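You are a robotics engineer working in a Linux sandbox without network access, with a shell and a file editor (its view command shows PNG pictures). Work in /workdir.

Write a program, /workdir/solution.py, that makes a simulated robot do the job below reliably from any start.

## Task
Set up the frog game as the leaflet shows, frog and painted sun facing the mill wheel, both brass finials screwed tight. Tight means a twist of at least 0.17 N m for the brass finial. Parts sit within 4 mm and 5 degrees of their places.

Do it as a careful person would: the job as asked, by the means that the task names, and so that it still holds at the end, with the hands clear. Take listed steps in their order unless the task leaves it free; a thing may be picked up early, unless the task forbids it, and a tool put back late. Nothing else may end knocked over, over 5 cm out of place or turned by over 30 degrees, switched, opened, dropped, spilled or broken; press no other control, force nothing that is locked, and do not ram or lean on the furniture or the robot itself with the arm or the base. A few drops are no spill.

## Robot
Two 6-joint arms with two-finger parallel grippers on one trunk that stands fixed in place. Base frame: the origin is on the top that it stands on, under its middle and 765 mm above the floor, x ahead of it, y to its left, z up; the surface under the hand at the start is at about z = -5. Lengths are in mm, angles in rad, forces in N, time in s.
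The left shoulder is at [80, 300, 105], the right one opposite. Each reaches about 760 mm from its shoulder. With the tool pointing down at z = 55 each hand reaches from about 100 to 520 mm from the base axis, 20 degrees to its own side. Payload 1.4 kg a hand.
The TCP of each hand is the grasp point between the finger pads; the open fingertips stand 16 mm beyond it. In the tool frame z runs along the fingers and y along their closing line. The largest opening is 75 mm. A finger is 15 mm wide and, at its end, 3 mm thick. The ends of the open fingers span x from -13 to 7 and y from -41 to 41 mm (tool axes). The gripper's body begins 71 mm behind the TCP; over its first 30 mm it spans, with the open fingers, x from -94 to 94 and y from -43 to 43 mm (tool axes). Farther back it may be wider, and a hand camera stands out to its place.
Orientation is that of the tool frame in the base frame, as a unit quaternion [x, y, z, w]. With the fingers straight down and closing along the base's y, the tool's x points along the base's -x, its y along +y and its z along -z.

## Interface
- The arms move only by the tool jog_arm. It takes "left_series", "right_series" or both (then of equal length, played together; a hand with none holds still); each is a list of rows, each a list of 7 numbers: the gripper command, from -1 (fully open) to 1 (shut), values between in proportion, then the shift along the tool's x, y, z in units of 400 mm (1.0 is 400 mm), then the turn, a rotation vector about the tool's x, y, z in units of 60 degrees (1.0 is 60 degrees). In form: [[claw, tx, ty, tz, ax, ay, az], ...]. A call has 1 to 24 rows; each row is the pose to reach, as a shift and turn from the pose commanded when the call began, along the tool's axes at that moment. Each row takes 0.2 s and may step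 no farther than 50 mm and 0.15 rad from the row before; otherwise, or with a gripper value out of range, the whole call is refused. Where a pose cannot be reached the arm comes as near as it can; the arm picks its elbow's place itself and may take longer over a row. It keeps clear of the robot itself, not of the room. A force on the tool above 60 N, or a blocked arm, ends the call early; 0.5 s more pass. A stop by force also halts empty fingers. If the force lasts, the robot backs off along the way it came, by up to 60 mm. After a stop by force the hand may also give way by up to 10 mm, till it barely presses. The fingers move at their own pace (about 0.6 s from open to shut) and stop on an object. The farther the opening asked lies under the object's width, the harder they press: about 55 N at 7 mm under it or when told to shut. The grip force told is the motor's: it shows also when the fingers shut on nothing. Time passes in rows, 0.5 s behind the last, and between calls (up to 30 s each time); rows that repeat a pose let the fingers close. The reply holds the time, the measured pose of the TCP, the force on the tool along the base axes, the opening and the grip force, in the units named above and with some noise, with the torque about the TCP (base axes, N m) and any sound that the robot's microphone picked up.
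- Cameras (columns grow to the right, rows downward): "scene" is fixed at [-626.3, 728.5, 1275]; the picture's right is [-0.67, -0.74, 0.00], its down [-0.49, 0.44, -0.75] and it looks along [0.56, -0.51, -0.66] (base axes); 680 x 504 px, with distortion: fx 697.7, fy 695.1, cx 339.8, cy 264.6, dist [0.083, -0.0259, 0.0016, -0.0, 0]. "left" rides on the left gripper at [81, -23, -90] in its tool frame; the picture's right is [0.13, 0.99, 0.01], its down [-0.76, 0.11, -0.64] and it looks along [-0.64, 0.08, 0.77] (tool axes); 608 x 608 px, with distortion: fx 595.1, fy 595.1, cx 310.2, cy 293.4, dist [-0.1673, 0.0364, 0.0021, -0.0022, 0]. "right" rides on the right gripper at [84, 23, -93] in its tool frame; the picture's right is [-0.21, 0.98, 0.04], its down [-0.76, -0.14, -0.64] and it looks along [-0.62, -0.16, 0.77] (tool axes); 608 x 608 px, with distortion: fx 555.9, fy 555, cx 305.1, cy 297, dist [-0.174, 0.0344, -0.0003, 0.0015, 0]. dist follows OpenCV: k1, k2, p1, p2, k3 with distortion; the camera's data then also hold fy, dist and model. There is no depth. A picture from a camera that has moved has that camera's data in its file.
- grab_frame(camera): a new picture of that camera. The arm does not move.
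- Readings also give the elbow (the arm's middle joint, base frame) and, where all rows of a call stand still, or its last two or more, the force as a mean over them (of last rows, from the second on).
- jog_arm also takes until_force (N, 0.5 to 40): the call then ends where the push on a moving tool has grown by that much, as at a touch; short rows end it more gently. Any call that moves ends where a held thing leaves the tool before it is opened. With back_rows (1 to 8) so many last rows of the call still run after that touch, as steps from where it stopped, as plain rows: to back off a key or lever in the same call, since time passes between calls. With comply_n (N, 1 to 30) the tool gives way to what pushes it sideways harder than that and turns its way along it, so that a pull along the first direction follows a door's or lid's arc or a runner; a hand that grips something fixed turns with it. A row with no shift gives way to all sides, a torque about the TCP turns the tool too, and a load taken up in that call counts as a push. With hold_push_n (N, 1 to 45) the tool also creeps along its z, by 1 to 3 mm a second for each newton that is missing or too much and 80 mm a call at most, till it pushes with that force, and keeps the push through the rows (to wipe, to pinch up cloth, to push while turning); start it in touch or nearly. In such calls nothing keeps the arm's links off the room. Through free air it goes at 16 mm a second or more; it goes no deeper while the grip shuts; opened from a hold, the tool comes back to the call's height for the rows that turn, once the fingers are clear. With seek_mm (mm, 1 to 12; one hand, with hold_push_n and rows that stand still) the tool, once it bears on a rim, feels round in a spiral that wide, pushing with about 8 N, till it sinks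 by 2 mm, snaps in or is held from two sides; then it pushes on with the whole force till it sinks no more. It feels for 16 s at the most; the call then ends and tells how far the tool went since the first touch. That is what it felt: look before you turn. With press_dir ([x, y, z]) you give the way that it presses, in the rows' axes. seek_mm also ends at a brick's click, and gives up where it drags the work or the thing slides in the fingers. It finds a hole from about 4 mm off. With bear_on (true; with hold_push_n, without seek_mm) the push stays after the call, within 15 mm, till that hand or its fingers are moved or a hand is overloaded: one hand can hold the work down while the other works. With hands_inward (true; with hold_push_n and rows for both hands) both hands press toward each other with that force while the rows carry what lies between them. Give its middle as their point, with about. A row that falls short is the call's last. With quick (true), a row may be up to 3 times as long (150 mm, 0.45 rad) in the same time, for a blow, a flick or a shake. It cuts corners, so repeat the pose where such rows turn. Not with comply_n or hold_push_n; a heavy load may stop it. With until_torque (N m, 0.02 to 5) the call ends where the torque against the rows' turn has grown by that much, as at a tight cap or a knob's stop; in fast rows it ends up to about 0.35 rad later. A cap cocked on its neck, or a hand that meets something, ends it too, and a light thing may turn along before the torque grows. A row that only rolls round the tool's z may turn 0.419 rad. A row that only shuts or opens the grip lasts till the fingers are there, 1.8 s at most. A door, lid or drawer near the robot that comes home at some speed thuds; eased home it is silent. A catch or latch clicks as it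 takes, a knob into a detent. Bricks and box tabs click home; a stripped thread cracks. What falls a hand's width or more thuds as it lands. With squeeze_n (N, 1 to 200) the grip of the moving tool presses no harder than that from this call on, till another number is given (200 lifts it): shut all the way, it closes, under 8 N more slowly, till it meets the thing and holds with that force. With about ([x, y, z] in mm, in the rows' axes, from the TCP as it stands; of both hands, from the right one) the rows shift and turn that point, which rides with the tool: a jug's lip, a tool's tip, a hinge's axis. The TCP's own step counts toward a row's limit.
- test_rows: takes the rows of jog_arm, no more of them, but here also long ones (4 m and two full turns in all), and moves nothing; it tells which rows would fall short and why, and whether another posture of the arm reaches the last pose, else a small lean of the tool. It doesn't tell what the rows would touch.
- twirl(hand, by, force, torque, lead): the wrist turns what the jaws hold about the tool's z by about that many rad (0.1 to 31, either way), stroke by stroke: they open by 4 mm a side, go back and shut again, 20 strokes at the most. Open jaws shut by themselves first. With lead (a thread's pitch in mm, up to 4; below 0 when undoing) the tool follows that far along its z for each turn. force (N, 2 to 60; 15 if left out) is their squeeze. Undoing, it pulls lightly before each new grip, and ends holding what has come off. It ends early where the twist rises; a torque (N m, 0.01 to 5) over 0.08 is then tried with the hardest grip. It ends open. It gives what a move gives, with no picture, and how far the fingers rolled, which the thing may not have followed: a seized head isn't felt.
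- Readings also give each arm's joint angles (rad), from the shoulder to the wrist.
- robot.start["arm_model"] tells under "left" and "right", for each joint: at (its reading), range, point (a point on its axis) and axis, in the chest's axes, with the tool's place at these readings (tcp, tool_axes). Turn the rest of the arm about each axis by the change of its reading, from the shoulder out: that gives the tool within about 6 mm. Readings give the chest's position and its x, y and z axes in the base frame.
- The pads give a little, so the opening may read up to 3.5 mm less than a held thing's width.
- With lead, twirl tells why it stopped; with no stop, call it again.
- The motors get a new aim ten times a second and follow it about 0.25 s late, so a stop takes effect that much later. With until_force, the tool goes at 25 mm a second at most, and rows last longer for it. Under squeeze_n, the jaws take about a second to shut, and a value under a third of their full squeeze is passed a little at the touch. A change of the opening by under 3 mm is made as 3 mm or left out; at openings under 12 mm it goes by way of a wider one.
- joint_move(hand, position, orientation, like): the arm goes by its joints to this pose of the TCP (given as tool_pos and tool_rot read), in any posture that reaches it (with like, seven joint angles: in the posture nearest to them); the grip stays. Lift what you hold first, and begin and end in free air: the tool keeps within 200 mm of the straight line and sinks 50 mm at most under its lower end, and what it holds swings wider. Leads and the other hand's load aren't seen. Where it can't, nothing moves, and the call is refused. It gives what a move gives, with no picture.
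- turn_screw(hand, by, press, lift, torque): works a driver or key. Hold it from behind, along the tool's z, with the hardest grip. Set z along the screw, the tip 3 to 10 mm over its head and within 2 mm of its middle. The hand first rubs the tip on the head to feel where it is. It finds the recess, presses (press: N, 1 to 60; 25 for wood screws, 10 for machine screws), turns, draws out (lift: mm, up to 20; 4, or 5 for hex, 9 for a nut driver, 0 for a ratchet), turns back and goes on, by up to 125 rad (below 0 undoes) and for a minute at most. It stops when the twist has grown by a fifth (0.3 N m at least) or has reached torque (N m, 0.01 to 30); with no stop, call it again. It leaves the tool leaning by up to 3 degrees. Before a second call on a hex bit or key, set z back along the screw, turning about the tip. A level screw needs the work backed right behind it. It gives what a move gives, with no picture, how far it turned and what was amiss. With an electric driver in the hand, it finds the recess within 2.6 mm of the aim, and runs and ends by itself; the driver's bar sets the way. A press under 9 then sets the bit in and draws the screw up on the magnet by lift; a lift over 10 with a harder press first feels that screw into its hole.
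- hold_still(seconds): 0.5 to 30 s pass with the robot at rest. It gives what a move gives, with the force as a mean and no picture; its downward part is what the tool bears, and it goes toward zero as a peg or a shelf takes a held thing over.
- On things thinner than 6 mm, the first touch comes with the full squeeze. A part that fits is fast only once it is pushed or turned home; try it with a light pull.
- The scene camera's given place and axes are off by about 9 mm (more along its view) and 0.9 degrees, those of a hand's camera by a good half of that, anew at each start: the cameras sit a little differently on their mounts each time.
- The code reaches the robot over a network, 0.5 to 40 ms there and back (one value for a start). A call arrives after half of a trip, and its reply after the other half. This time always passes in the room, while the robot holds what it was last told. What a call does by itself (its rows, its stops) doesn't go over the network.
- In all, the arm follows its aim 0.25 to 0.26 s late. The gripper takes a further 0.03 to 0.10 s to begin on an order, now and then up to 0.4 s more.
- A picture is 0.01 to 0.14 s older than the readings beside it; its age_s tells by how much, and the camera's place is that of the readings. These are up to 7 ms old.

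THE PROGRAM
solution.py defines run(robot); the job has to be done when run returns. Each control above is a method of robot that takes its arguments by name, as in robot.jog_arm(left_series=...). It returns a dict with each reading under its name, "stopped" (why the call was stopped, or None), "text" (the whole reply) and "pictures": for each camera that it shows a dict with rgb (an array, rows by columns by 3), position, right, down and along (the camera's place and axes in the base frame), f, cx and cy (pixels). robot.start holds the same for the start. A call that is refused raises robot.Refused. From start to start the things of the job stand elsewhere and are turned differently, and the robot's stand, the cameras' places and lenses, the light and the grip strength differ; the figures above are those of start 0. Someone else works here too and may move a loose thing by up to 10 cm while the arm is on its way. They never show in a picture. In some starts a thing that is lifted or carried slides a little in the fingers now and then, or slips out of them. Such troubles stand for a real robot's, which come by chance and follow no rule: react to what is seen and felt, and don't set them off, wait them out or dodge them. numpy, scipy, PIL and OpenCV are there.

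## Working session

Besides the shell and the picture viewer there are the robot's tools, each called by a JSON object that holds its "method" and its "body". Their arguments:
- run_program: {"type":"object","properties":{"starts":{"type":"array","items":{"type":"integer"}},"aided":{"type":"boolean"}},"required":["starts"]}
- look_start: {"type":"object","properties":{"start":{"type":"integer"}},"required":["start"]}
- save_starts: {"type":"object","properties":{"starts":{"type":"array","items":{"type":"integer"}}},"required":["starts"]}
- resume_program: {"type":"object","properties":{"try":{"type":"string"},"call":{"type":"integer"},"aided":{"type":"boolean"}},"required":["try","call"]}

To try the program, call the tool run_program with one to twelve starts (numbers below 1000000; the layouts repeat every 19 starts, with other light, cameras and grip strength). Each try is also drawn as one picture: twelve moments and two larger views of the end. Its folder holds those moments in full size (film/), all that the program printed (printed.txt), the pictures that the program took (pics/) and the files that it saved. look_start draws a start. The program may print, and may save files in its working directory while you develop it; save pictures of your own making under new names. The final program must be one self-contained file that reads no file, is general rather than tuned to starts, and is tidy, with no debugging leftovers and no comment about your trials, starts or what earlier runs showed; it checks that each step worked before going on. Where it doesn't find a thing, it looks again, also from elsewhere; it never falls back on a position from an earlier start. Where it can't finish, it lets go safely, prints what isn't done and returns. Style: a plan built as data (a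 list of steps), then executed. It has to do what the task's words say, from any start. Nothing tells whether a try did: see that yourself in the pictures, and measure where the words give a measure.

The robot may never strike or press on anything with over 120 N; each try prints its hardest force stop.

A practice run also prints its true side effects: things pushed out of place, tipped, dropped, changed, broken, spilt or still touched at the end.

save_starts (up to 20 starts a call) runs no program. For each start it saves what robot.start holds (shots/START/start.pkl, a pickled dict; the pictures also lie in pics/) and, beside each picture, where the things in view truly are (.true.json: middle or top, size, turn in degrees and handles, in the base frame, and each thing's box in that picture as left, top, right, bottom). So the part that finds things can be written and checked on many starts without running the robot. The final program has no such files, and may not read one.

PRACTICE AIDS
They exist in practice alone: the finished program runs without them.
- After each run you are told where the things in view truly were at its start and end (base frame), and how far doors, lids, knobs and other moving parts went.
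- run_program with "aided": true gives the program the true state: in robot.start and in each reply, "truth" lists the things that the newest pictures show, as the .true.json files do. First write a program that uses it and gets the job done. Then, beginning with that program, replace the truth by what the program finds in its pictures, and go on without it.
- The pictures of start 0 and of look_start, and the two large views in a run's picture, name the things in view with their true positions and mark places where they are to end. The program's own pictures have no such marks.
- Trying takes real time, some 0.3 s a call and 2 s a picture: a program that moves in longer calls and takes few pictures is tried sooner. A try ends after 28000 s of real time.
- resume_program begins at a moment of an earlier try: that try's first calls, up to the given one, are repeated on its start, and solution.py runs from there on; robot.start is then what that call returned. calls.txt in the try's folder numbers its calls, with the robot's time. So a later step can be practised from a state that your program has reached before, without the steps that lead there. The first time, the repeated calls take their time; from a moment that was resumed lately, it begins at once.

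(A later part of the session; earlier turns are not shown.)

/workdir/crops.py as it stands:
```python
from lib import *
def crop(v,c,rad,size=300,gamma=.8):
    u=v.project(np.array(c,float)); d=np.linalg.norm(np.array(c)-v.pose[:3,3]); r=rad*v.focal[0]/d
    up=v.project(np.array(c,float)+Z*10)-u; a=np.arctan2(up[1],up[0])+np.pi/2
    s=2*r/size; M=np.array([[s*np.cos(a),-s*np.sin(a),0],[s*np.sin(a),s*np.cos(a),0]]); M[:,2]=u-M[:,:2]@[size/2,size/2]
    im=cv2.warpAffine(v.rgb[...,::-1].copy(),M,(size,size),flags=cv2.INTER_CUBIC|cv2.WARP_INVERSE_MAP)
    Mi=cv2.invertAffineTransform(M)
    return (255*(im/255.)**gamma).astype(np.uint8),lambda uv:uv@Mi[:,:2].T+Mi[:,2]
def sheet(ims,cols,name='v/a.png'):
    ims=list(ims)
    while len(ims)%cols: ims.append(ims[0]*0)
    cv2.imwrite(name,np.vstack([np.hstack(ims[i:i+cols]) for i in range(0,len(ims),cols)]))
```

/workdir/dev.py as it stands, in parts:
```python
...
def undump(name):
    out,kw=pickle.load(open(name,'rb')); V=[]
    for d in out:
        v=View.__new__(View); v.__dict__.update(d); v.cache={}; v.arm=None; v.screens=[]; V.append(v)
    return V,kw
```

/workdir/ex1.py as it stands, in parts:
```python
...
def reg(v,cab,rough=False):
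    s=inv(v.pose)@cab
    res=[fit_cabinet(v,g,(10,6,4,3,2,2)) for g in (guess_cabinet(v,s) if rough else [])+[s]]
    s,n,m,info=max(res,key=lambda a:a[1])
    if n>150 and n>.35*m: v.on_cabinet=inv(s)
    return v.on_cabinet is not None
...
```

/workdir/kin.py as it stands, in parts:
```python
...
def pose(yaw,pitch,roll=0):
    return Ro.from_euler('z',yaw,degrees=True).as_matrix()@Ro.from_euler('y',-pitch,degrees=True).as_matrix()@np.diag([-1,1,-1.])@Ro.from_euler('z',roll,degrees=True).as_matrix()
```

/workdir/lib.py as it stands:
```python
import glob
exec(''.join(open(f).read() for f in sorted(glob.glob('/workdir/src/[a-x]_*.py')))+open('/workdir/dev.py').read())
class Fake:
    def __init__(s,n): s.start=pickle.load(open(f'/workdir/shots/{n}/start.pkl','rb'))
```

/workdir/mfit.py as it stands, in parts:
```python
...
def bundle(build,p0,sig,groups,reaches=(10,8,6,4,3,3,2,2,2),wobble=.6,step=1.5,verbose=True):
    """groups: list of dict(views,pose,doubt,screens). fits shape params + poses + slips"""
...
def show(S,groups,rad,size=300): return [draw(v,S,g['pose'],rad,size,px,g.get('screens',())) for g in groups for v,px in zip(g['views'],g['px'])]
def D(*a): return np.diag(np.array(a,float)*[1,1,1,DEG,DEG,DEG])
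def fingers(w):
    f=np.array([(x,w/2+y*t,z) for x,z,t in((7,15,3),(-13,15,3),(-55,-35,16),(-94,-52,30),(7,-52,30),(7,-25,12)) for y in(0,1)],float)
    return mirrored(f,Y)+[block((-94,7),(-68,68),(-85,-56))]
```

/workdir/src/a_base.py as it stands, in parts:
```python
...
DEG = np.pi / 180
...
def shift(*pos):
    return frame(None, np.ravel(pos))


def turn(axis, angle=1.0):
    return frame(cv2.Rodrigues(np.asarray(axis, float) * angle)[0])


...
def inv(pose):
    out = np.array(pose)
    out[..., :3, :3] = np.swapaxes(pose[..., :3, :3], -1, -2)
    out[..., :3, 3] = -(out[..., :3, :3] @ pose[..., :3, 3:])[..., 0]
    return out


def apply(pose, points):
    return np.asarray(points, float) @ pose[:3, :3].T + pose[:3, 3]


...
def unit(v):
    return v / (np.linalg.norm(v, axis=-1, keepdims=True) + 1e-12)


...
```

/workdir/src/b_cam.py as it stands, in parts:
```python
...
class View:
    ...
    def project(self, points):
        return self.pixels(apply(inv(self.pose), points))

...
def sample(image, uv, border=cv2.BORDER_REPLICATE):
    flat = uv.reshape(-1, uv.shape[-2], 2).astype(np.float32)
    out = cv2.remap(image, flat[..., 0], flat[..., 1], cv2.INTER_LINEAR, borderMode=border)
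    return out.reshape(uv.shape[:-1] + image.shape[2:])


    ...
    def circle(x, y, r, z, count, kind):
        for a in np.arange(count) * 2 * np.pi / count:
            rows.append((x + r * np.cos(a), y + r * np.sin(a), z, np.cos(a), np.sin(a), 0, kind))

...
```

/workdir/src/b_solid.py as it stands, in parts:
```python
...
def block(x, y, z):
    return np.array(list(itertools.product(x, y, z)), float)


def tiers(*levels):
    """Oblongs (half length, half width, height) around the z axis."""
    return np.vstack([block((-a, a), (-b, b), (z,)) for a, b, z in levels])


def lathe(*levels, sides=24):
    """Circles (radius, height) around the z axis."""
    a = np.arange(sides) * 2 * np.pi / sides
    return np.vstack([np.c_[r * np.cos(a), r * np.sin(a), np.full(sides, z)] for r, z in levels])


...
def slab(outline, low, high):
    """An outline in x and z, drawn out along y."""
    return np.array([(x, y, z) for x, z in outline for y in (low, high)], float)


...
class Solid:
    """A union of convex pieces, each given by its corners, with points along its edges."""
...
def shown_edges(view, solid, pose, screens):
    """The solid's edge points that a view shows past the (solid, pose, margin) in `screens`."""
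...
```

{"method": "run_program", "body": {"starts": [0,8], "aided": true}}

```text
start 0: the program ran to its end; ended at 251 s after 168 calls; force stops 0; side effects: none; picture: runs/010_start0/film.png
truly, at the start (base frame, mm): frog game cabinet middle [431.0, -191.0, 26.0], turned -88.0 degrees; grooved post middle [227.0, -6.0, 73.0], turned 91.0 degrees; side fence middle [289.0, 118.0, 59.0], turned -86.0 degrees; mill fork middle [364.0, -384.0, 30.0], turned -88.0 degrees; arched bridge middle [198.0, -594.0, 10.0], turned -136.0 degrees; grooved post middle [367.0, 3.0, 73.0], turned 94.0 degrees; side fence middle [293.0, 58.0, 59.0], turned -86.0 degrees; mill fork middle [358.0, -420.0, 29.0], turned 8.0 degrees; arched bridge middle [337.0, -570.0, 12.0], turned 53.0 degrees; sun panel middle [295.0, 172.0, 70.0], turned -171.0 degrees; mill wheel middle [502.0, -530.0, 20.0], turned -81.0 degrees; brass frog middle [258.0, -418.0, 38.0], turned 92.0 degrees; brass finial middle [513.0, -435.0, 20.0], turned 106.0 degrees; brass finial middle [231.0, -364.0, 20.0], turned 125.0 degrees; unsealed sauce bottle middle [527.0, 358.0, 102.0], turned 55.0 degrees; frog board middle [357.0, -474.0, 11.0], turned -88.0 degrees
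truly, at the end (base frame, mm): frog game cabinet middle [431.0, -191.0, 26.0], turned -88.0 degrees; grooved post middle [227.0, -6.0, 73.0], turned 91.0 degrees; side fence middle [289.0, 118.0, 59.0], turned -86.0 degrees; mill fork middle [364.0, -384.0, 30.0], turned -88.0 degrees; arched bridge middle [198.0, -594.0, 10.0], turned -136.0 degrees; grooved post middle [367.0, 3.0, 73.0], turned 94.0 degrees; side fence middle [293.0, 58.0, 59.0], turned -86.0 degrees; mill fork middle [358.0, -420.0, 29.0], turned 8.0 degrees; arched bridge middle [337.0, -570.0, 12.0], turned 53.0 degrees; sun panel middle [295.0, 172.0, 70.0], turned -171.0 degrees; mill wheel middle [502.0, -530.0, 20.0], turned -81.0 degrees; brass frog middle [258.0, -418.0, 38.0], turned 92.0 degrees; brass finial middle [513.0, -435.0, 20.0], turned 106.0 degrees; brass finial middle [231.0, -364.0, 20.0], turned 125.0 degrees; capper bell middle [347.0, 496.0, 260.0], slid to -0.0 (shut 0.0, open 20.0); crown capper middle [347.0, 511.0, 180.0], turned 2.0 degrees
truly, parts that move: capper bell slides from 0 (shut) to 20 (open) mm: -0 at the start, -0 to -0 on the way, -0 at the end
cab [ 420.47 -190.78   64.09] 2.2716104684809433 [431.0, -191.0, 26.0] 20 [ 1.17  0.73  0.65  1.12  0.17  0.48  0.16  1.27  0.38  0.29  0.51  0.35  0.77  1.69  0.59  0.35  0.57  0.73 19.44  0.43]
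right [-0.54 -0.18  0.05  0.85 -0.41 -3.65] [-0.   -0.01 -0.   -0.12  0.13  1.87] [ 0.11  0.02 -0.    0.   -0.    0.05] [-2.25 -5.02 -5.13] [-7.92  5.32  2.88]
left [ 0.83 -0.   -0.07  6.47  0.93  3.38] [-0.    0.06 -0.04  0.03  1.04  1.33] [0.17 0.02 0.02 0.01 0.04 0.05] [-7.24  2.84  0.7 ] [ 8.08 -5.33 -2.88]
10 [-95.12  -0.56   0.96] [ 1.7 -0.7  1. ] None
15 [-95.49  -0.05   1.59] [3.2 0.2 0.6] None
20 [-96.19  -0.13   1.67] [ 5.5 -0.3  0.4] None
25 [-97.28  -0.08   1.89] [ 0.4 -2.  -3.8] None
30 [-97.56   0.12   2.01] [ 4.5 -0.1 -0.6] None

start 8: the program ran to its end; ended at 246 s after 166 calls; force stops 0; side effects: none; picture: runs/010_start8/film.png
truly, at the start (base frame, mm): frog game cabinet middle [448.0, -241.0, 27.0], turned -89.0 degrees; grooved post middle [298.0, -33.0, 74.0], turned 4.0 degrees; side fence middle [347.0, 97.0, 60.0], turned -81.0 degrees; mill fork middle [375.0, -432.0, 31.0], turned -89.0 degrees; arched bridge middle [186.0, -638.0, 9.0], turned -37.0 degrees; grooved post middle [436.0, -10.0, 74.0], turned 6.0 degrees; side fence middle [357.0, 38.0, 60.0], turned -81.0 degrees; mill fork middle [376.0, -492.0, 31.0], turned -89.0 degrees; arched bridge middle [442.0, -514.0, 13.0], turned 41.0 degrees; sun panel middle [338.0, 156.0, 73.0], turned 9.0 degrees; mill wheel middle [470.0, -596.0, 21.0], turned -125.0 degrees; brass frog middle [295.0, -519.0, 38.0], turned 56.0 degrees; brass finial middle [245.0, -416.0, 21.0], turned -5.0 degrees; brass finial middle [531.0, -536.0, 21.0], turned -42.0 degrees; unsealed sauce bottle middle [532.0, 306.0, 103.0], turned 54.0 degrees; crown capper middle [384.0, 463.0, 181.0], turned 1.0 degrees
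truly, at the end (base frame, mm): frog game cabinet middle [405.0, -220.0, 27.0], turned -89.0 degrees; grooved post middle [298.0, -33.0, 74.0], turned 4.0 degrees; side fence middle [347.0, 97.0, 60.0], turned -81.0 degrees; mill fork middle [375.0, -432.0, 31.0], turned -89.0 degrees; arched bridge middle [186.0, -638.0, 9.0], turned -37.0 degrees; grooved post middle [436.0, -10.0, 74.0], turned 6.0 degrees; side fence middle [357.0, 38.0, 60.0], turned -81.0 degrees; mill fork middle [376.0, -492.0, 31.0], turned -89.0 degrees; arched bridge middle [442.0, -514.0, 13.0], turned 41.0 degrees; sun panel middle [338.0, 156.0, 73.0], turned 9.0 degrees; brass frog middle [295.0, -519.0, 38.0], turned 56.0 degrees; brass finial middle [245.0, -416.0, 21.0], turned -5.0 degrees; fence board middle [353.0, 68.0, 15.0], turned -81.0 degrees; frog board middle [367.0, -522.0, 12.0], turned -89.0 degrees; frog game leaflet middle [675.0, -438.0, 128.0], turned -89.0 degrees; unsealed sauce bottle middle [532.0, 306.0, 103.0], turned 54.0 degrees
truly, parts that move: capper bell slides from 0 (shut) to 20 (open) mm: -0 at the start, -0 to -0 on the way, -0 at the end
cab [ 468.94 -238.28   58.2 ] 0.46265093476899116 [448.0, -241.0, 27.0] 20 [0.46 0.6  0.54 0.28 0.37 0.37 0.06 0.34 0.19 0.28 0.52 0.24 0.82 0.23 0.26 1.05 0.43 0.22 1.26 0.27]
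right [-0.53 -0.35 -0.04 -5.85 -1.16 -0.81] [ 0.    0.02  0.06 -0.06  0.63  1.63] [0.11 0.01 0.02 0.02 0.04 0.04] [-3.76  0.88  3.95] [-4.    4.02  2.37]
left [ 0.66 -0.04 -0.19 -1.74 -0.25  3.15] [ 0.    0.05 -0.06  0.09  0.98  1.03] [ 0.05  0.03 -0.    0.01  0.06  0.05] [ 0.6   2.89 -3.16] [ 3.69 -4.06 -2.37]
unreach [200. 330. 260.] -0.07520399209149775
10 [-85.87   2.21  16.37] [ 1.7  1.1 10.1] None
15 [-86.25   2.18  16.32] [-2.7 -0.3  9.9] None
20 [-86.85   2.49  16.42] [ 1.5  0.5 11.5] None
25 [-87.37   1.73  16.6 ] [ 5.6  1.4 11.5] None
30 [-88.82   2.88  16.63] [ 0.2 -1.   9.5] None
```

```bash
cd /workdir; rm -f v/*; ls runs/010_start8 runs/010_start8/film; tail -n 12 runs/010_start8/calls.txt | cut -c1-300; cat > t4.py <<'E'
from crops import *
V,kw=undump('runs/010_start8/views.pkl'); cab=kw['cab']
exec(open('ex1.py').read())
for i,v in enumerate(V):
    ok=reg(v,cab,True)
    print(i,v.name,v.hand,(inv(cab)@v.pose@inv(v.on_cabinet))[:3,3] if ok else None)
V,kw=undump('runs/010_start0/views.pkl')
sheet([crop(v,v.target,150 if v.name in('rack','panel') else 210,310)[0] for v in V[:21:2]+V[21:29:3]+V[29:30]],5)
E
python3 t4.py
```

```text
runs/010_start8:
cal.pkl
calls.txt
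film
film.png
pics
printed.txt
solution.py
views.pkl

runs/010_start8/film:
00_0s.png
01_19s.png
02_37s.png
03_56s.png
04_75s.png
05_94s.png
06_106s.png
07_128s.png
08_153s.png
09_184s.png
10_215s.png
11_246s.png
155 220.1 s jog_arm
156 222.9 s jog_arm
157 224.0 s jog_arm
158 225.2 s jog_arm
159 226.6 s jog_arm
160 228.9 s jog_arm
161 231.5 s jog_arm
162 234.4 s jog_arm
163 237.8 s jog_arm
164 242.0 s jog_arm
165 244.5 s jog_arm
166 246.1 s jog_arm
0 rack left [-7.62 -1.39 -1.64]
1 rack left None
2 rack left [-5.72 -0.74 -3.45]
3 rack left None
4 rack left [-5.61 -0.2  -1.69]
5 rack left None
6 rack left None
7 rack left [-6.97 -1.49 -2.36]
8 rack left None
9 panel left None
10 panel left None
11 panel left None
12 panel left None
13 rack right None
14 rack right None
15 rack right [ 1.05  4.16 -1.23]
16 rack right None
17 rack right None
18 rack right None
19 rack right None
20 rack right [2.57 2.39 0.62]
21 board right None
22 board right [-1.08 -0.81 -2.76]
23 board right None
24 board right None
25 board right None
26 board right None
27 board right None
28 board right None
29 leaflet right [ 0.55 -0.78 -0.65]
30 leaflet right None
31 leaflet right None
32 leaflet right None
```

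View /workdir/v/a.png

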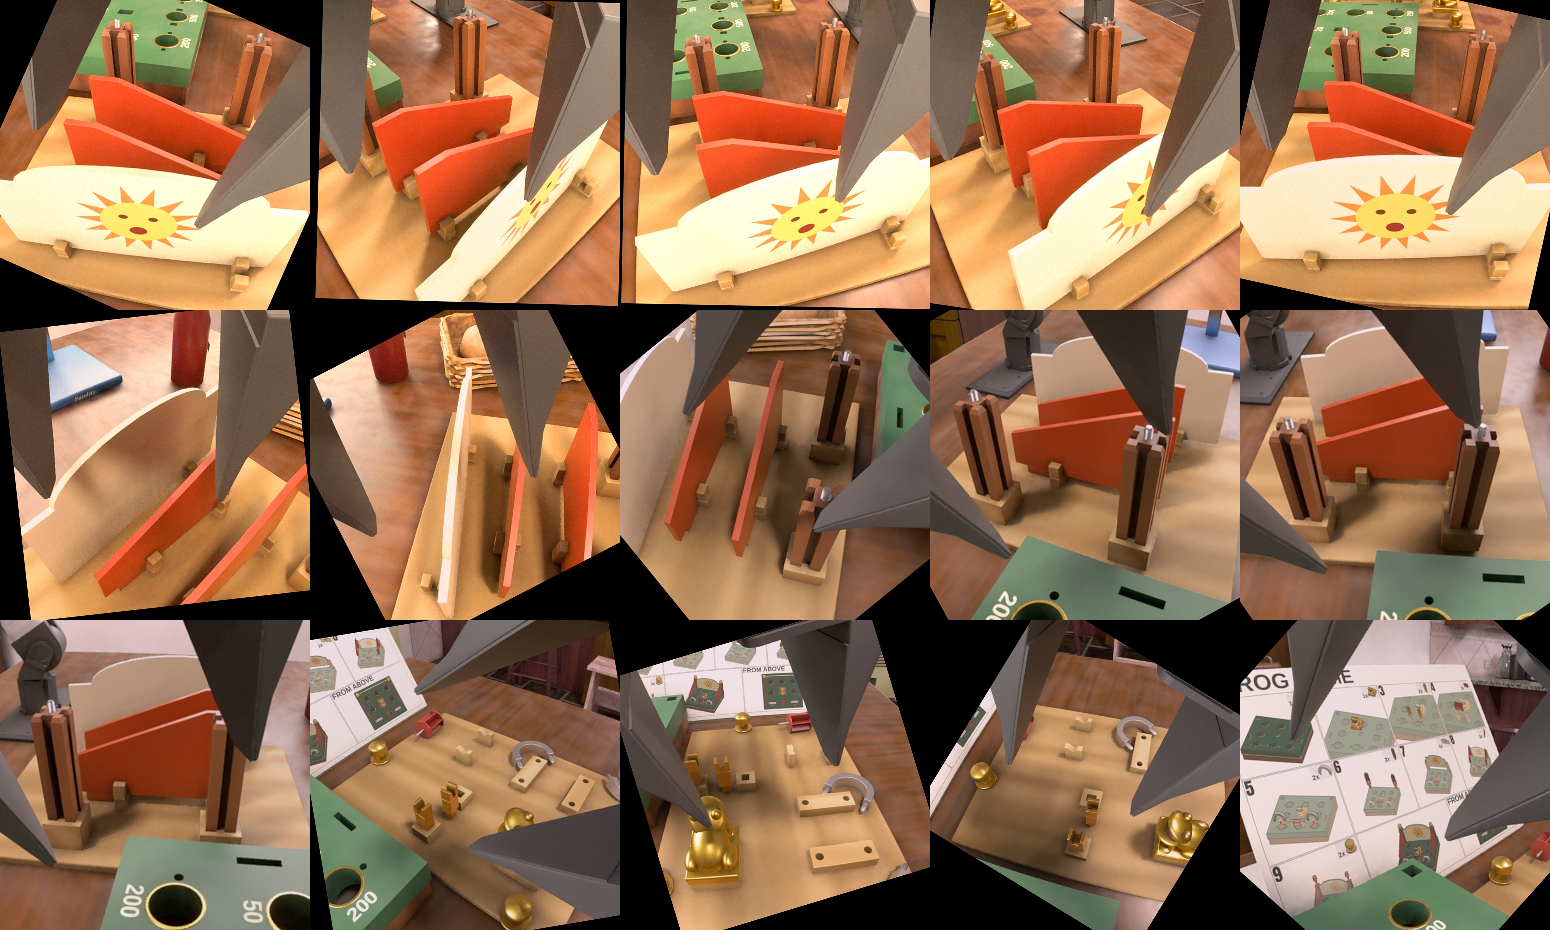

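```bash
cd /workdir; rm -f v/*; cat > t5.py <<'E'
from mfit import *
def ortho(v,P,hx,hy,s):
    gx,gy=np.meshgrid(np.arange(-hx,hx,1/s),-np.arange(-hy,hy,1/s)); pts=apply(P,np.stack([gx,gy,0*gx],-1))
    return sample(v.rgb[...,::-1].copy(),v.project(pts),cv2.BORDER_CONSTANT)
def grid(im,hx,hy,s,st=20):
    im=im.copy()
    for x in range(-(hx//st)*st,hx,st):
        for y in range(-(hy//st)*st,hy,st): cv2.circle(im,(int((x+hx)*s),int((hy-y)*s)),2 if x%100==0 or y%100==0 else 1,(255,0,0),-1)
    return im
V,kw=undump('runs/010_start8/views.pkl'); cab=kw['cab']; T=kw['T']; c=T['cabinet'][0]
W=cab@inv(shift(*c['centre'][:2],c['foot_top_z'][1])@turn(Z,(c['yaw']+90)*DEG))
B=W@shift(367,-522,5)@turn(Z,1*DEG)
ims=[np.median([ortho(v,B@shift(0,0,z),190,150,2) for v in V[21:29]],0).astype(np.uint8) for z in(0,12)]
ims=[grid(i,190,150,2) for i in ims]
t=T['fence'][1]; F=W@shift(t['centre'])@turn(Z,(t['yaw']+90)*DEG)@turn(X,np.pi/2)
t=T['panel'][0]; P=W@shift(t['centre'])@turn(Z,t['yaw']*DEG)@turn(X,np.pi/2)
best=lambda P,vs:sorted(vs,key=lambda v:-abs(unit(v.pose[:3,3]-P[:3,3])@P[:3,2]))
a=[grid(ortho(best(F,V[13:21])[0],F,95,75,2),95,75,2),grid(ortho(best(F,V[13:21])[2],F,95,75,2),95,75,2),grid(ortho(best(P,V[:13])[0],P,190,75,2),190,75,2)]
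cv2.imwrite('v/a.png',np.vstack([np.hstack(ims),np.hstack(a)]))
print(T['fence'],T['panel'])
E
python3 t5.py
```

```text
[{'name': 'side fence', 'centre': [347.0, 97.0, 60.0], 'size': [6.0, 162.0, 107.0], 'yaw': -81.0, 'tilt': 0, 'foot_top_z': [7.0, 114.0]}, {'name': 'side fence', 'centre': [357.0, 38.0, 60.0], 'size': [6.0, 162.0, 107.0], 'yaw': -81.0, 'tilt': 0, 'foot_top_z': [7.0, 114.0]}] [{'name': 'sun panel', 'centre': [338.0, 156.0, 73.0], 'size': [235.0, 6.0, 125.0], 'yaw': 9.0, 'tilt': 0, 'foot_top_z': [11.0, 136.0]}]
```

View /workdir/v/a.png

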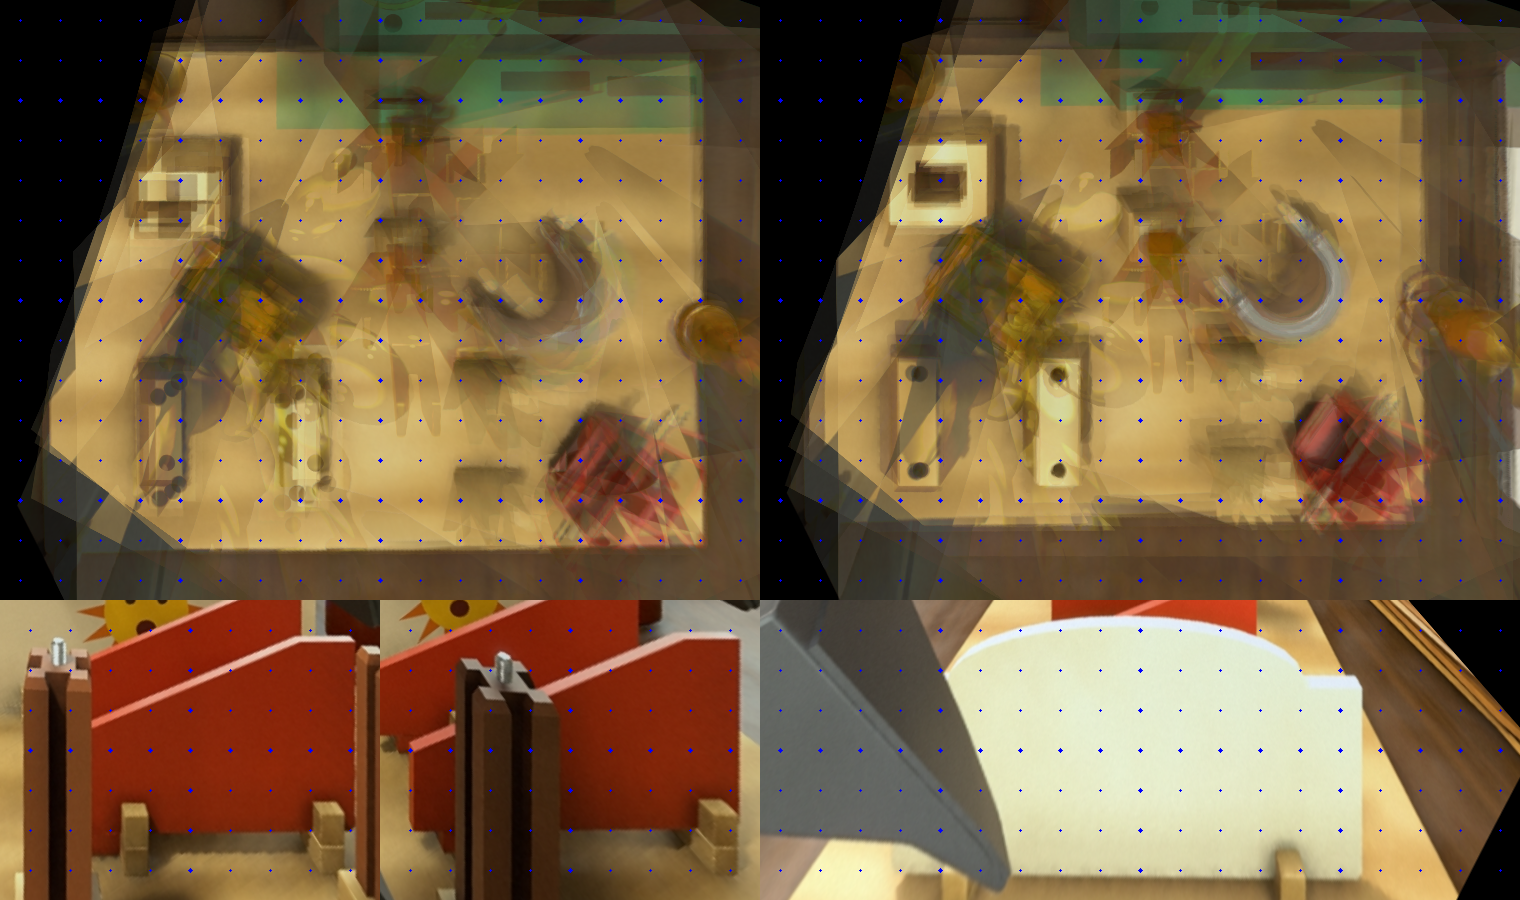

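```bash
cd /workdir; rm -f v/*; cat > t6.py <<'E'
from mfit import *
G=Solid(fingers(75))
def fence(p): return [slab([(p.x0,0),(p.x1,0),(p.x1,p.h1),(p.xf,p.h1),(p.x0,p.h0)],-p.t,p.t),tiers((p.ta,p.t,0),(p.ta,p.t,-9),(p.ta-1.5,p.t-1,-12))]
def panel(p):
    a=np.linspace(0,np.pi,17)
    return [block((-p.w,p.w),(-p.t,p.t),(0,p.h)),slab(np.c_[p.a*np.cos(a),p.h+p.b*np.sin(a)],-p.t,p.t)]
def post(p):
    c=np.vstack([block((p.g,p.a),(p.g,p.a),(0,p.h-p.ch)),block((p.g+p.k,p.a-p.k2),(p.g+p.k,p.a-p.k2),(p.h,))])
    return [tiers((p.c,p.c,0),(p.c,p.c,p.h)),*[apply(turn(Z,k*np.pi/2),c) for k in range(4)],lathe((p.sr,p.h),(p.sr,p.h+p.sh),sides=12)]
def board(p):
    b=lambda x,y,a,c,h:block((x-a,x+a),(y-c,y+c),(0,h))
    return [block((-p.X,p.X),(-p.Y,p.Y),(-p.T,0)),b(p.fx,p.fy,p.fa,p.fb,p.fh),*[b(x,p.by,p.ba,p.bb,p.bh) for x in(p.bx1,p.bx2)],
      *[b(p.kx,y,p.ka,p.kb,p.kh) for y in(p.ky1,p.ky2)],*[b(p.vx,y,p.va,p.vb,p.vh) for y in(p.vy1,p.vy2)]]
M=lambda f,p:Solid(f(type('P',(),p)))
pf=dict(x0=-29,x1=133,h1=95,xf=106,h0=42,t=3,ta=15); pp=dict(w=117.5,t=3,h=95,a=90,b=30); po=dict(g=3.4,a=13,h=110,ch=4,k=1.5,k2=1.2,c=7,sr=2.9,sh=10)
pb=dict(X=165,Y=125,T=10,fx=-100,fy=58,fa=24,fb=21,fh=14,by=-60,ba=11,bb=32,bh=13,bx1=-110,bx2=-40,kx=10,ky1=90,ky2=30,ka=14,kb=13,kh=13,vx=55,vy1=-33,vy2=-87,va=12,vb=4,vh=22)
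gf,gp,go,gb=[],[],[],[]
for s,bc in((0,(357,-474,5)),(8,(367,-522,6))):
    V,kw=undump(f'runs/010_start{s}/views.pkl'); cab=kw['cab']; T=kw['T']; c=T['cabinet'][0]
    for v in V: v.screens=[(G,v.pose@inv(kw['mounts'][v.hand][1]),2.)]
    W=cab@inv(shift(*c['centre'][:2],c['foot_top_z'][1])@turn(Z,(c['yaw']+90)*DEG))
    Fs=[W@shift(t['centre'])@turn(Z,(t['yaw']+90)*DEG)@shift(-52,0,-41.5) for t in T['fence']]
    Ps=[W@shift(*t['centre'][:2],t['foot_top_z'][1]-120)@turn(Z,t['yaw']*DEG) for t in T['post']]
    t=T['panel'][0]; Pn=W@shift(t['centre'])@turn(Z,t['yaw']*DEG)@shift(0,0,-62.5)
    al=[(M(fence,pf),P,1.5) for P in Fs]+[(M(post,po),P,1.5) for P in Ps]+[(M(panel,pp),Pn,1.5),(Solid([block((-127,127),(-142,142),(-62,0))]),cab,1)]
    for vs in(V[:13],V[13:21]):
        for g,PP in((gf,Fs),(go,Ps),(gp,[Pn])):
            for P in PP:
                if g is go and vs[0].hand=='left': continue
                g.append(dict(views=vs,pose=P,doubt=D(4,4,4,1,1,1),screens=[a for a in al if a[1] is not P]))
    gb.append(dict(views=V[21:29],pose=W@shift(bc)@turn(Z,(c['yaw']+90)*DEG),doubt=D(3,3,3,.3,.3,1),screens=al[-1:]))
R=(14,12,10,8,6,4,3,3,2,2); ims=[]
p,S=bundle(fence,pf,{'*':1.5},gf,R,1.,4); ims+=show(S,gf[2:4],110,310)[1::5]
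p,S=bundle(panel,pp,{'*':1.5},gp,R,1.,4); ims+=show(S,gp[2:3],140,310)[1::6]
p,S=bundle(post,po,{'*':1.,'h':4},go,R,1.,3); ims+=show(S,go[2:4],75,310)[1::4]
print([(inv(cab)@g['pose'])[2,3] for g in go[2:]],[(inv(cab)@g['pose'])[2,3] for g in gf[6:]])
p,S=bundle(board,pb,{'*':2.},gb,R,1.,4); ims+=show(S,gb[:1],170,310)[:6]
sheet(ims[:15],5)
E
python3 t6.py
```

```text
score 0.82 x0=-29.60(0.08), x1=132.17(0.10), h1=94.36(0.11), xf=105.22(0.14), h0=39.12(0.09), t=3.06(0.01), ta=15.33(0.07)
score 0.76 w=117.13(0.07), t=3.16(0.01), h=94.38(0.11), a=89.93(0.08), b=30.03(0.06)
score 0.84 g=3.23(0.02), a=12.99(0.01), h=100.30(0.15), ch=3.96(0.21), k=1.51(0.06), k2=1.29(0.04), c=7.11(0.05), sr=2.66(0.05), sh=8.83(0.10)
[np.float64(-22.869603641500944), np.float64(-22.681937394571804)] [np.float64(-38.46218161797841), np.float64(-35.72179210742251)]
score 0.72 X=164.92(0.06), Y=124.76(0.04), T=6.45(0.10), fx=-100.32(0.08), fy=59.97(0.05), fa=25.88(0.04), fb=21.74(0.04), fh=15.88(0.08), by=-59.95(0.05), ba=10.86(0.02), bb=31.86(0.04), bh=13.52(0.06), bx1=-110.13(0.06), bx2=-40.18(0.06), kx=9.73(0.06), ky1=89.99(0.05), ky2=29.97(0.05), ka=11.84(0.03), kb=11.82(0.03), kh=15.50(0.07), vx=49.93(0.06), vy1=-32.98(0.06), vy2=-87.03(0.07), va=11.92(0.04), vb=3.94(0.04), vh=24.66(0.07)
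```

View /workdir/v/a.png

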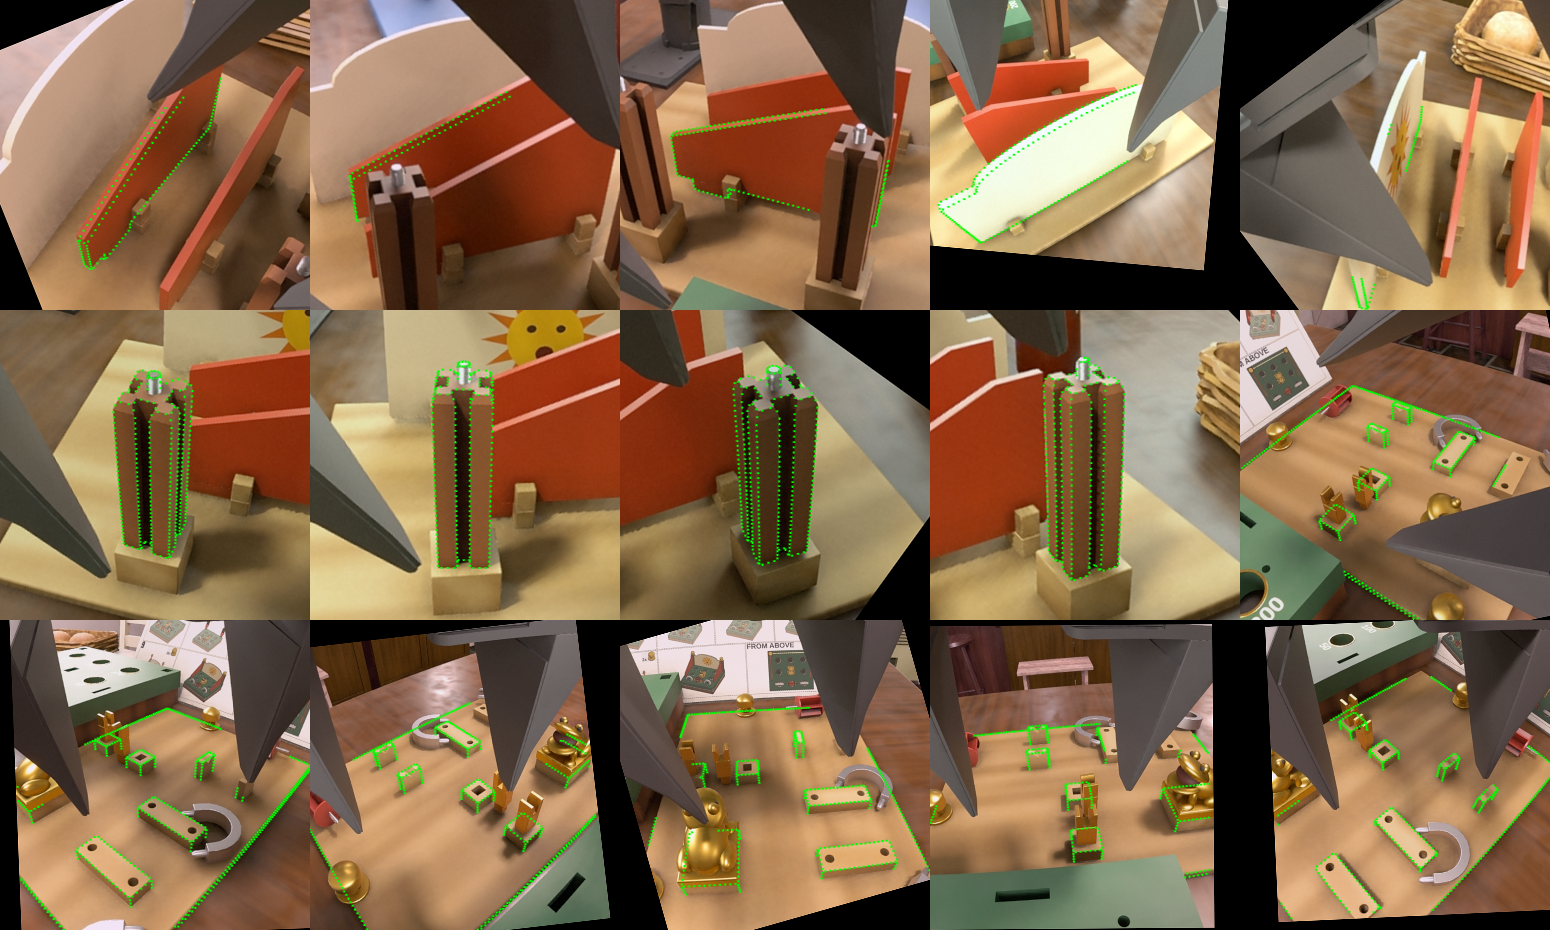

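```bash
cd /workdir; rm -f v/*; cat > t7.py <<'E'
from mfit import *
F,k2=undump('runs/009_start2/fing.pkl')
V0,k0=undump('runs/010_start0/views.pkl');V8,k8=undump('runs/010_start8/views.pkl')
ims=[]
for v,k in((F[0],k2),(F[2],k2),(F[4],k2),(F[7],k2),(V0[22],k0),(V8[1],k8)):
    G=Solid(fingers(v.width),3); P=v.pose@inv(k['mounts'][v.hand][1])
    im=(255*(v.rgb[...,::-1]/255.)**.6).astype(np.uint8).copy()
    for p in shown_edges(v,G,P,[])[1]: cv2.circle(im,tuple((p*8).astype(int)),10,(0,255,0),-1,cv2.LINE_AA,3)
    ims.append(cv2.resize(im[::-1,::-1],(500,500),interpolation=cv2.INTER_AREA)); print(v.width,k['mounts'][v.hand][1][:3,3])
sheet(ims,3)
E
python3 t7.py
```

```text
75.1 [ 75.39  11.55 -82.31]
20.1 [ 75.39  11.55 -82.31]
75.1 [ 92.31 -23.97 -97.7 ]
0.0 [ 92.31 -23.97 -97.7 ]
75.1 [ 81.63  18.38 -98.04]
74.9 [ 78.38 -13.38 -95.06]
```

View /workdir/v/a.png

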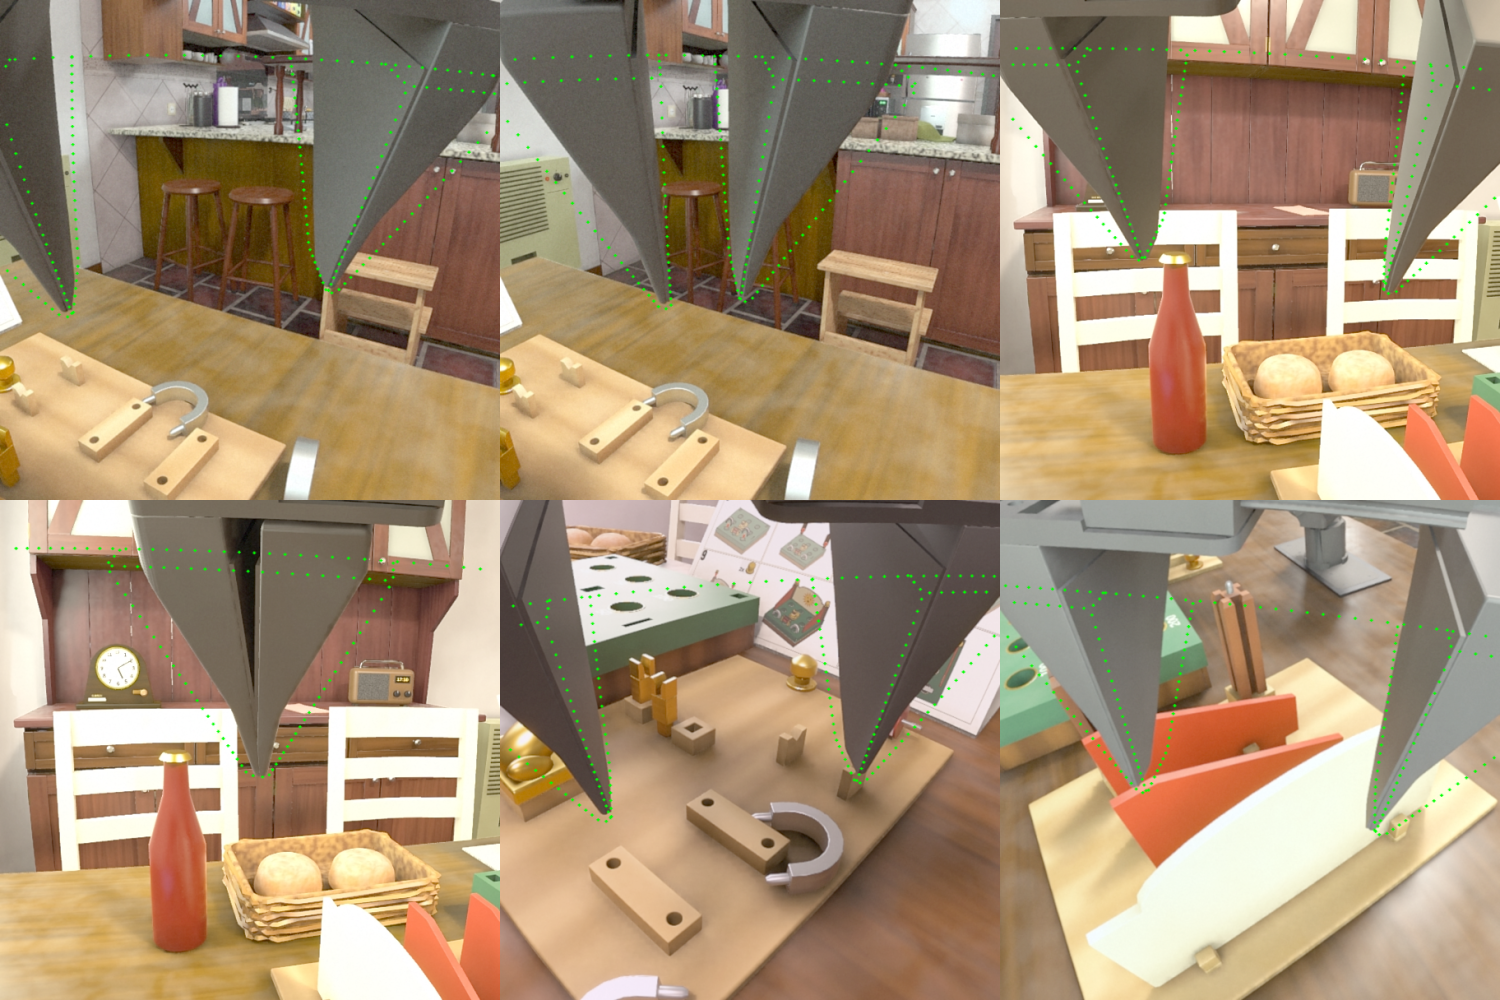

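```bash
cd /workdir; rm -f v/*; cat > t7.py <<'E'
from mfit import *
F,k2=undump('runs/009_start2/fing.pkl')
V0,k0=undump('runs/010_start0/views.pkl');V8,k8=undump('runs/010_start8/views.pkl')
def finger(p):
    L=[np.array([(getattr(p,'xf%d'%i),getattr(p,'yi%d'%i),getattr(p,'z%d'%i)),(getattr(p,'xf%d'%i)-getattr(p,'s%d'%i),getattr(p,'yo%d'%i),getattr(p,'z%d'%i)),
       (getattr(p,'xr%d'%i),getattr(p,'yi%d'%i),getattr(p,'z%d'%i)),(getattr(p,'xr%d'%i)+getattr(p,'s%d'%i),getattr(p,'yo%d'%i),getattr(p,'z%d'%i))]) for i in range(4)]
    return [np.vstack(L[i:i+2]) for i in range(3)]
p0={}
for i,r in enumerate([(15,1,-8,0,2,.5),(5,4,-16,0,4.5,1),(-20,5,-38,0,11,2),(-62,6,-75,1,30,4)]): p0.update({k+str(i):x for k,x in zip(('z','xf','xr','yi','yo','s'),r)})
def shifted(v,d):
    import copy; u=copy.copy(v); u.pose=d@v.pose; return u
def both(v,mount):
    "the two fingers as two views of one finger"
    a=shifted(v,np.eye(4)); a.pose=shift(0,-v.width/2,0)@mount
    b=shifted(v,np.eye(4)); b.rgb=v.rgb[:,::-1].copy(); b.cache={}; b.centre=np.array([v.size[0]-1-v.centre[0],v.centre[1]]); b.dist=v.dist*[1,1,1,-1,1]
    b.pose=shift(0,-v.width/2,0)@np.diag([1,-1,1,1.])@mount@np.diag([-1,1,1,1.])
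    return [a,b] if v.width>10 else []
gs=[]
for vs,k in((F[:3],k2),(F[4:7],k2),(V0[21:29:2],k0),(V0[:12:3],k0),(V8[21:29:2],k8),(V8[:12:3],k8)):
    m=k['mounts'][vs[0].hand][1]; w=[both(v,m) for v in vs]
    for j in(0,1): gs.append(dict(views=[x[j] for x in w],pose=np.eye(4),doubt=D(.7,.7,.7,.15,.15,.3)))
p,S=bundle(finger,p0,{'*':2,'z1':3,'z2':5,'z3':1,'yi0':.2,'yi1':.2,'xr2':5,'xr3':8},gs,(25,20,16,12,10,8,6,4,3,3,2),.1,3)
print(np.array([g['free'] for g in gs]))
ims=[]
for g in gs[:4]+gs[6:10]:
    v=g['views'][-1]; im=(255*(v.rgb[...,::-1]/255.)**.6).astype(np.uint8).copy()
    for q in shown_edges(v,S,g['pose'],[])[1]: cv2.circle(im,tuple((q*8).astype(int)),10,(0,255,0),-1,cv2.LINE_AA,3)
    ims.append(cv2.resize(im[::-1,::-1],(390,390),interpolation=cv2.INTER_AREA))
sheet(ims,4)
E
python3 t7.py
```

```text
score 0.82 z0=14.16(0.35), xf0=4.52(0.42), xr0=-5.02(0.33), yi0=0.06(0.12), yo0=2.08(0.15), s0=-2.05(0.41), z1=1.88(0.47), xf1=6.79(0.29), xr1=-15.86(0.45), yi1=-0.10(0.12), yo1=5.11(0.17), s1=0.99(0.17), z2=-13.12(0.34), xf2=5.95(0.27), xr2=-29.69(0.42), yi2=0.84(0.12), yo2=7.73(0.15), s2=0.08(0.12), z3=-63.45(0.23), xf3=7.52(0.29), xr3=-74.82(0.60), yi3=3.83(0.15), yo3=28.81(0.20), s3=1.57(0.16)
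[[-0.55  0.42  0.51  0.59 -0.65 -0.6 ]
 [-0.55 -0.42  1.03 -0.21  0.32 -0.34]
 [ 1.66 -1.55  0.02  0.21  0.12 -0.58]
 [-0.64  0.52  3.56  1.74 -0.12  1.4 ]
 [-0.51 -0.42 -0.44 -1.18  0.2  -2.37]
 [-0.75  0.66 -2.19  0.16 -0.08  1.89]
 [ 0.29  3.83 -2.83 -0.66  0.32  1.07]
 [ 0.14 -3.79 -1.64  0.34  0.02 -1.38]
 [ 1.   -0.3   0.76 -0.78 -0.02 -0.21]
 [ 0.78 -0.04  1.01  0.47 -0.5   0.12]
 [-0.53  4.96  0.97  0.07  0.6   0.59]
 [ 1.98 -4.62 -1.98  0.38 -0.03 -1.26]]
```

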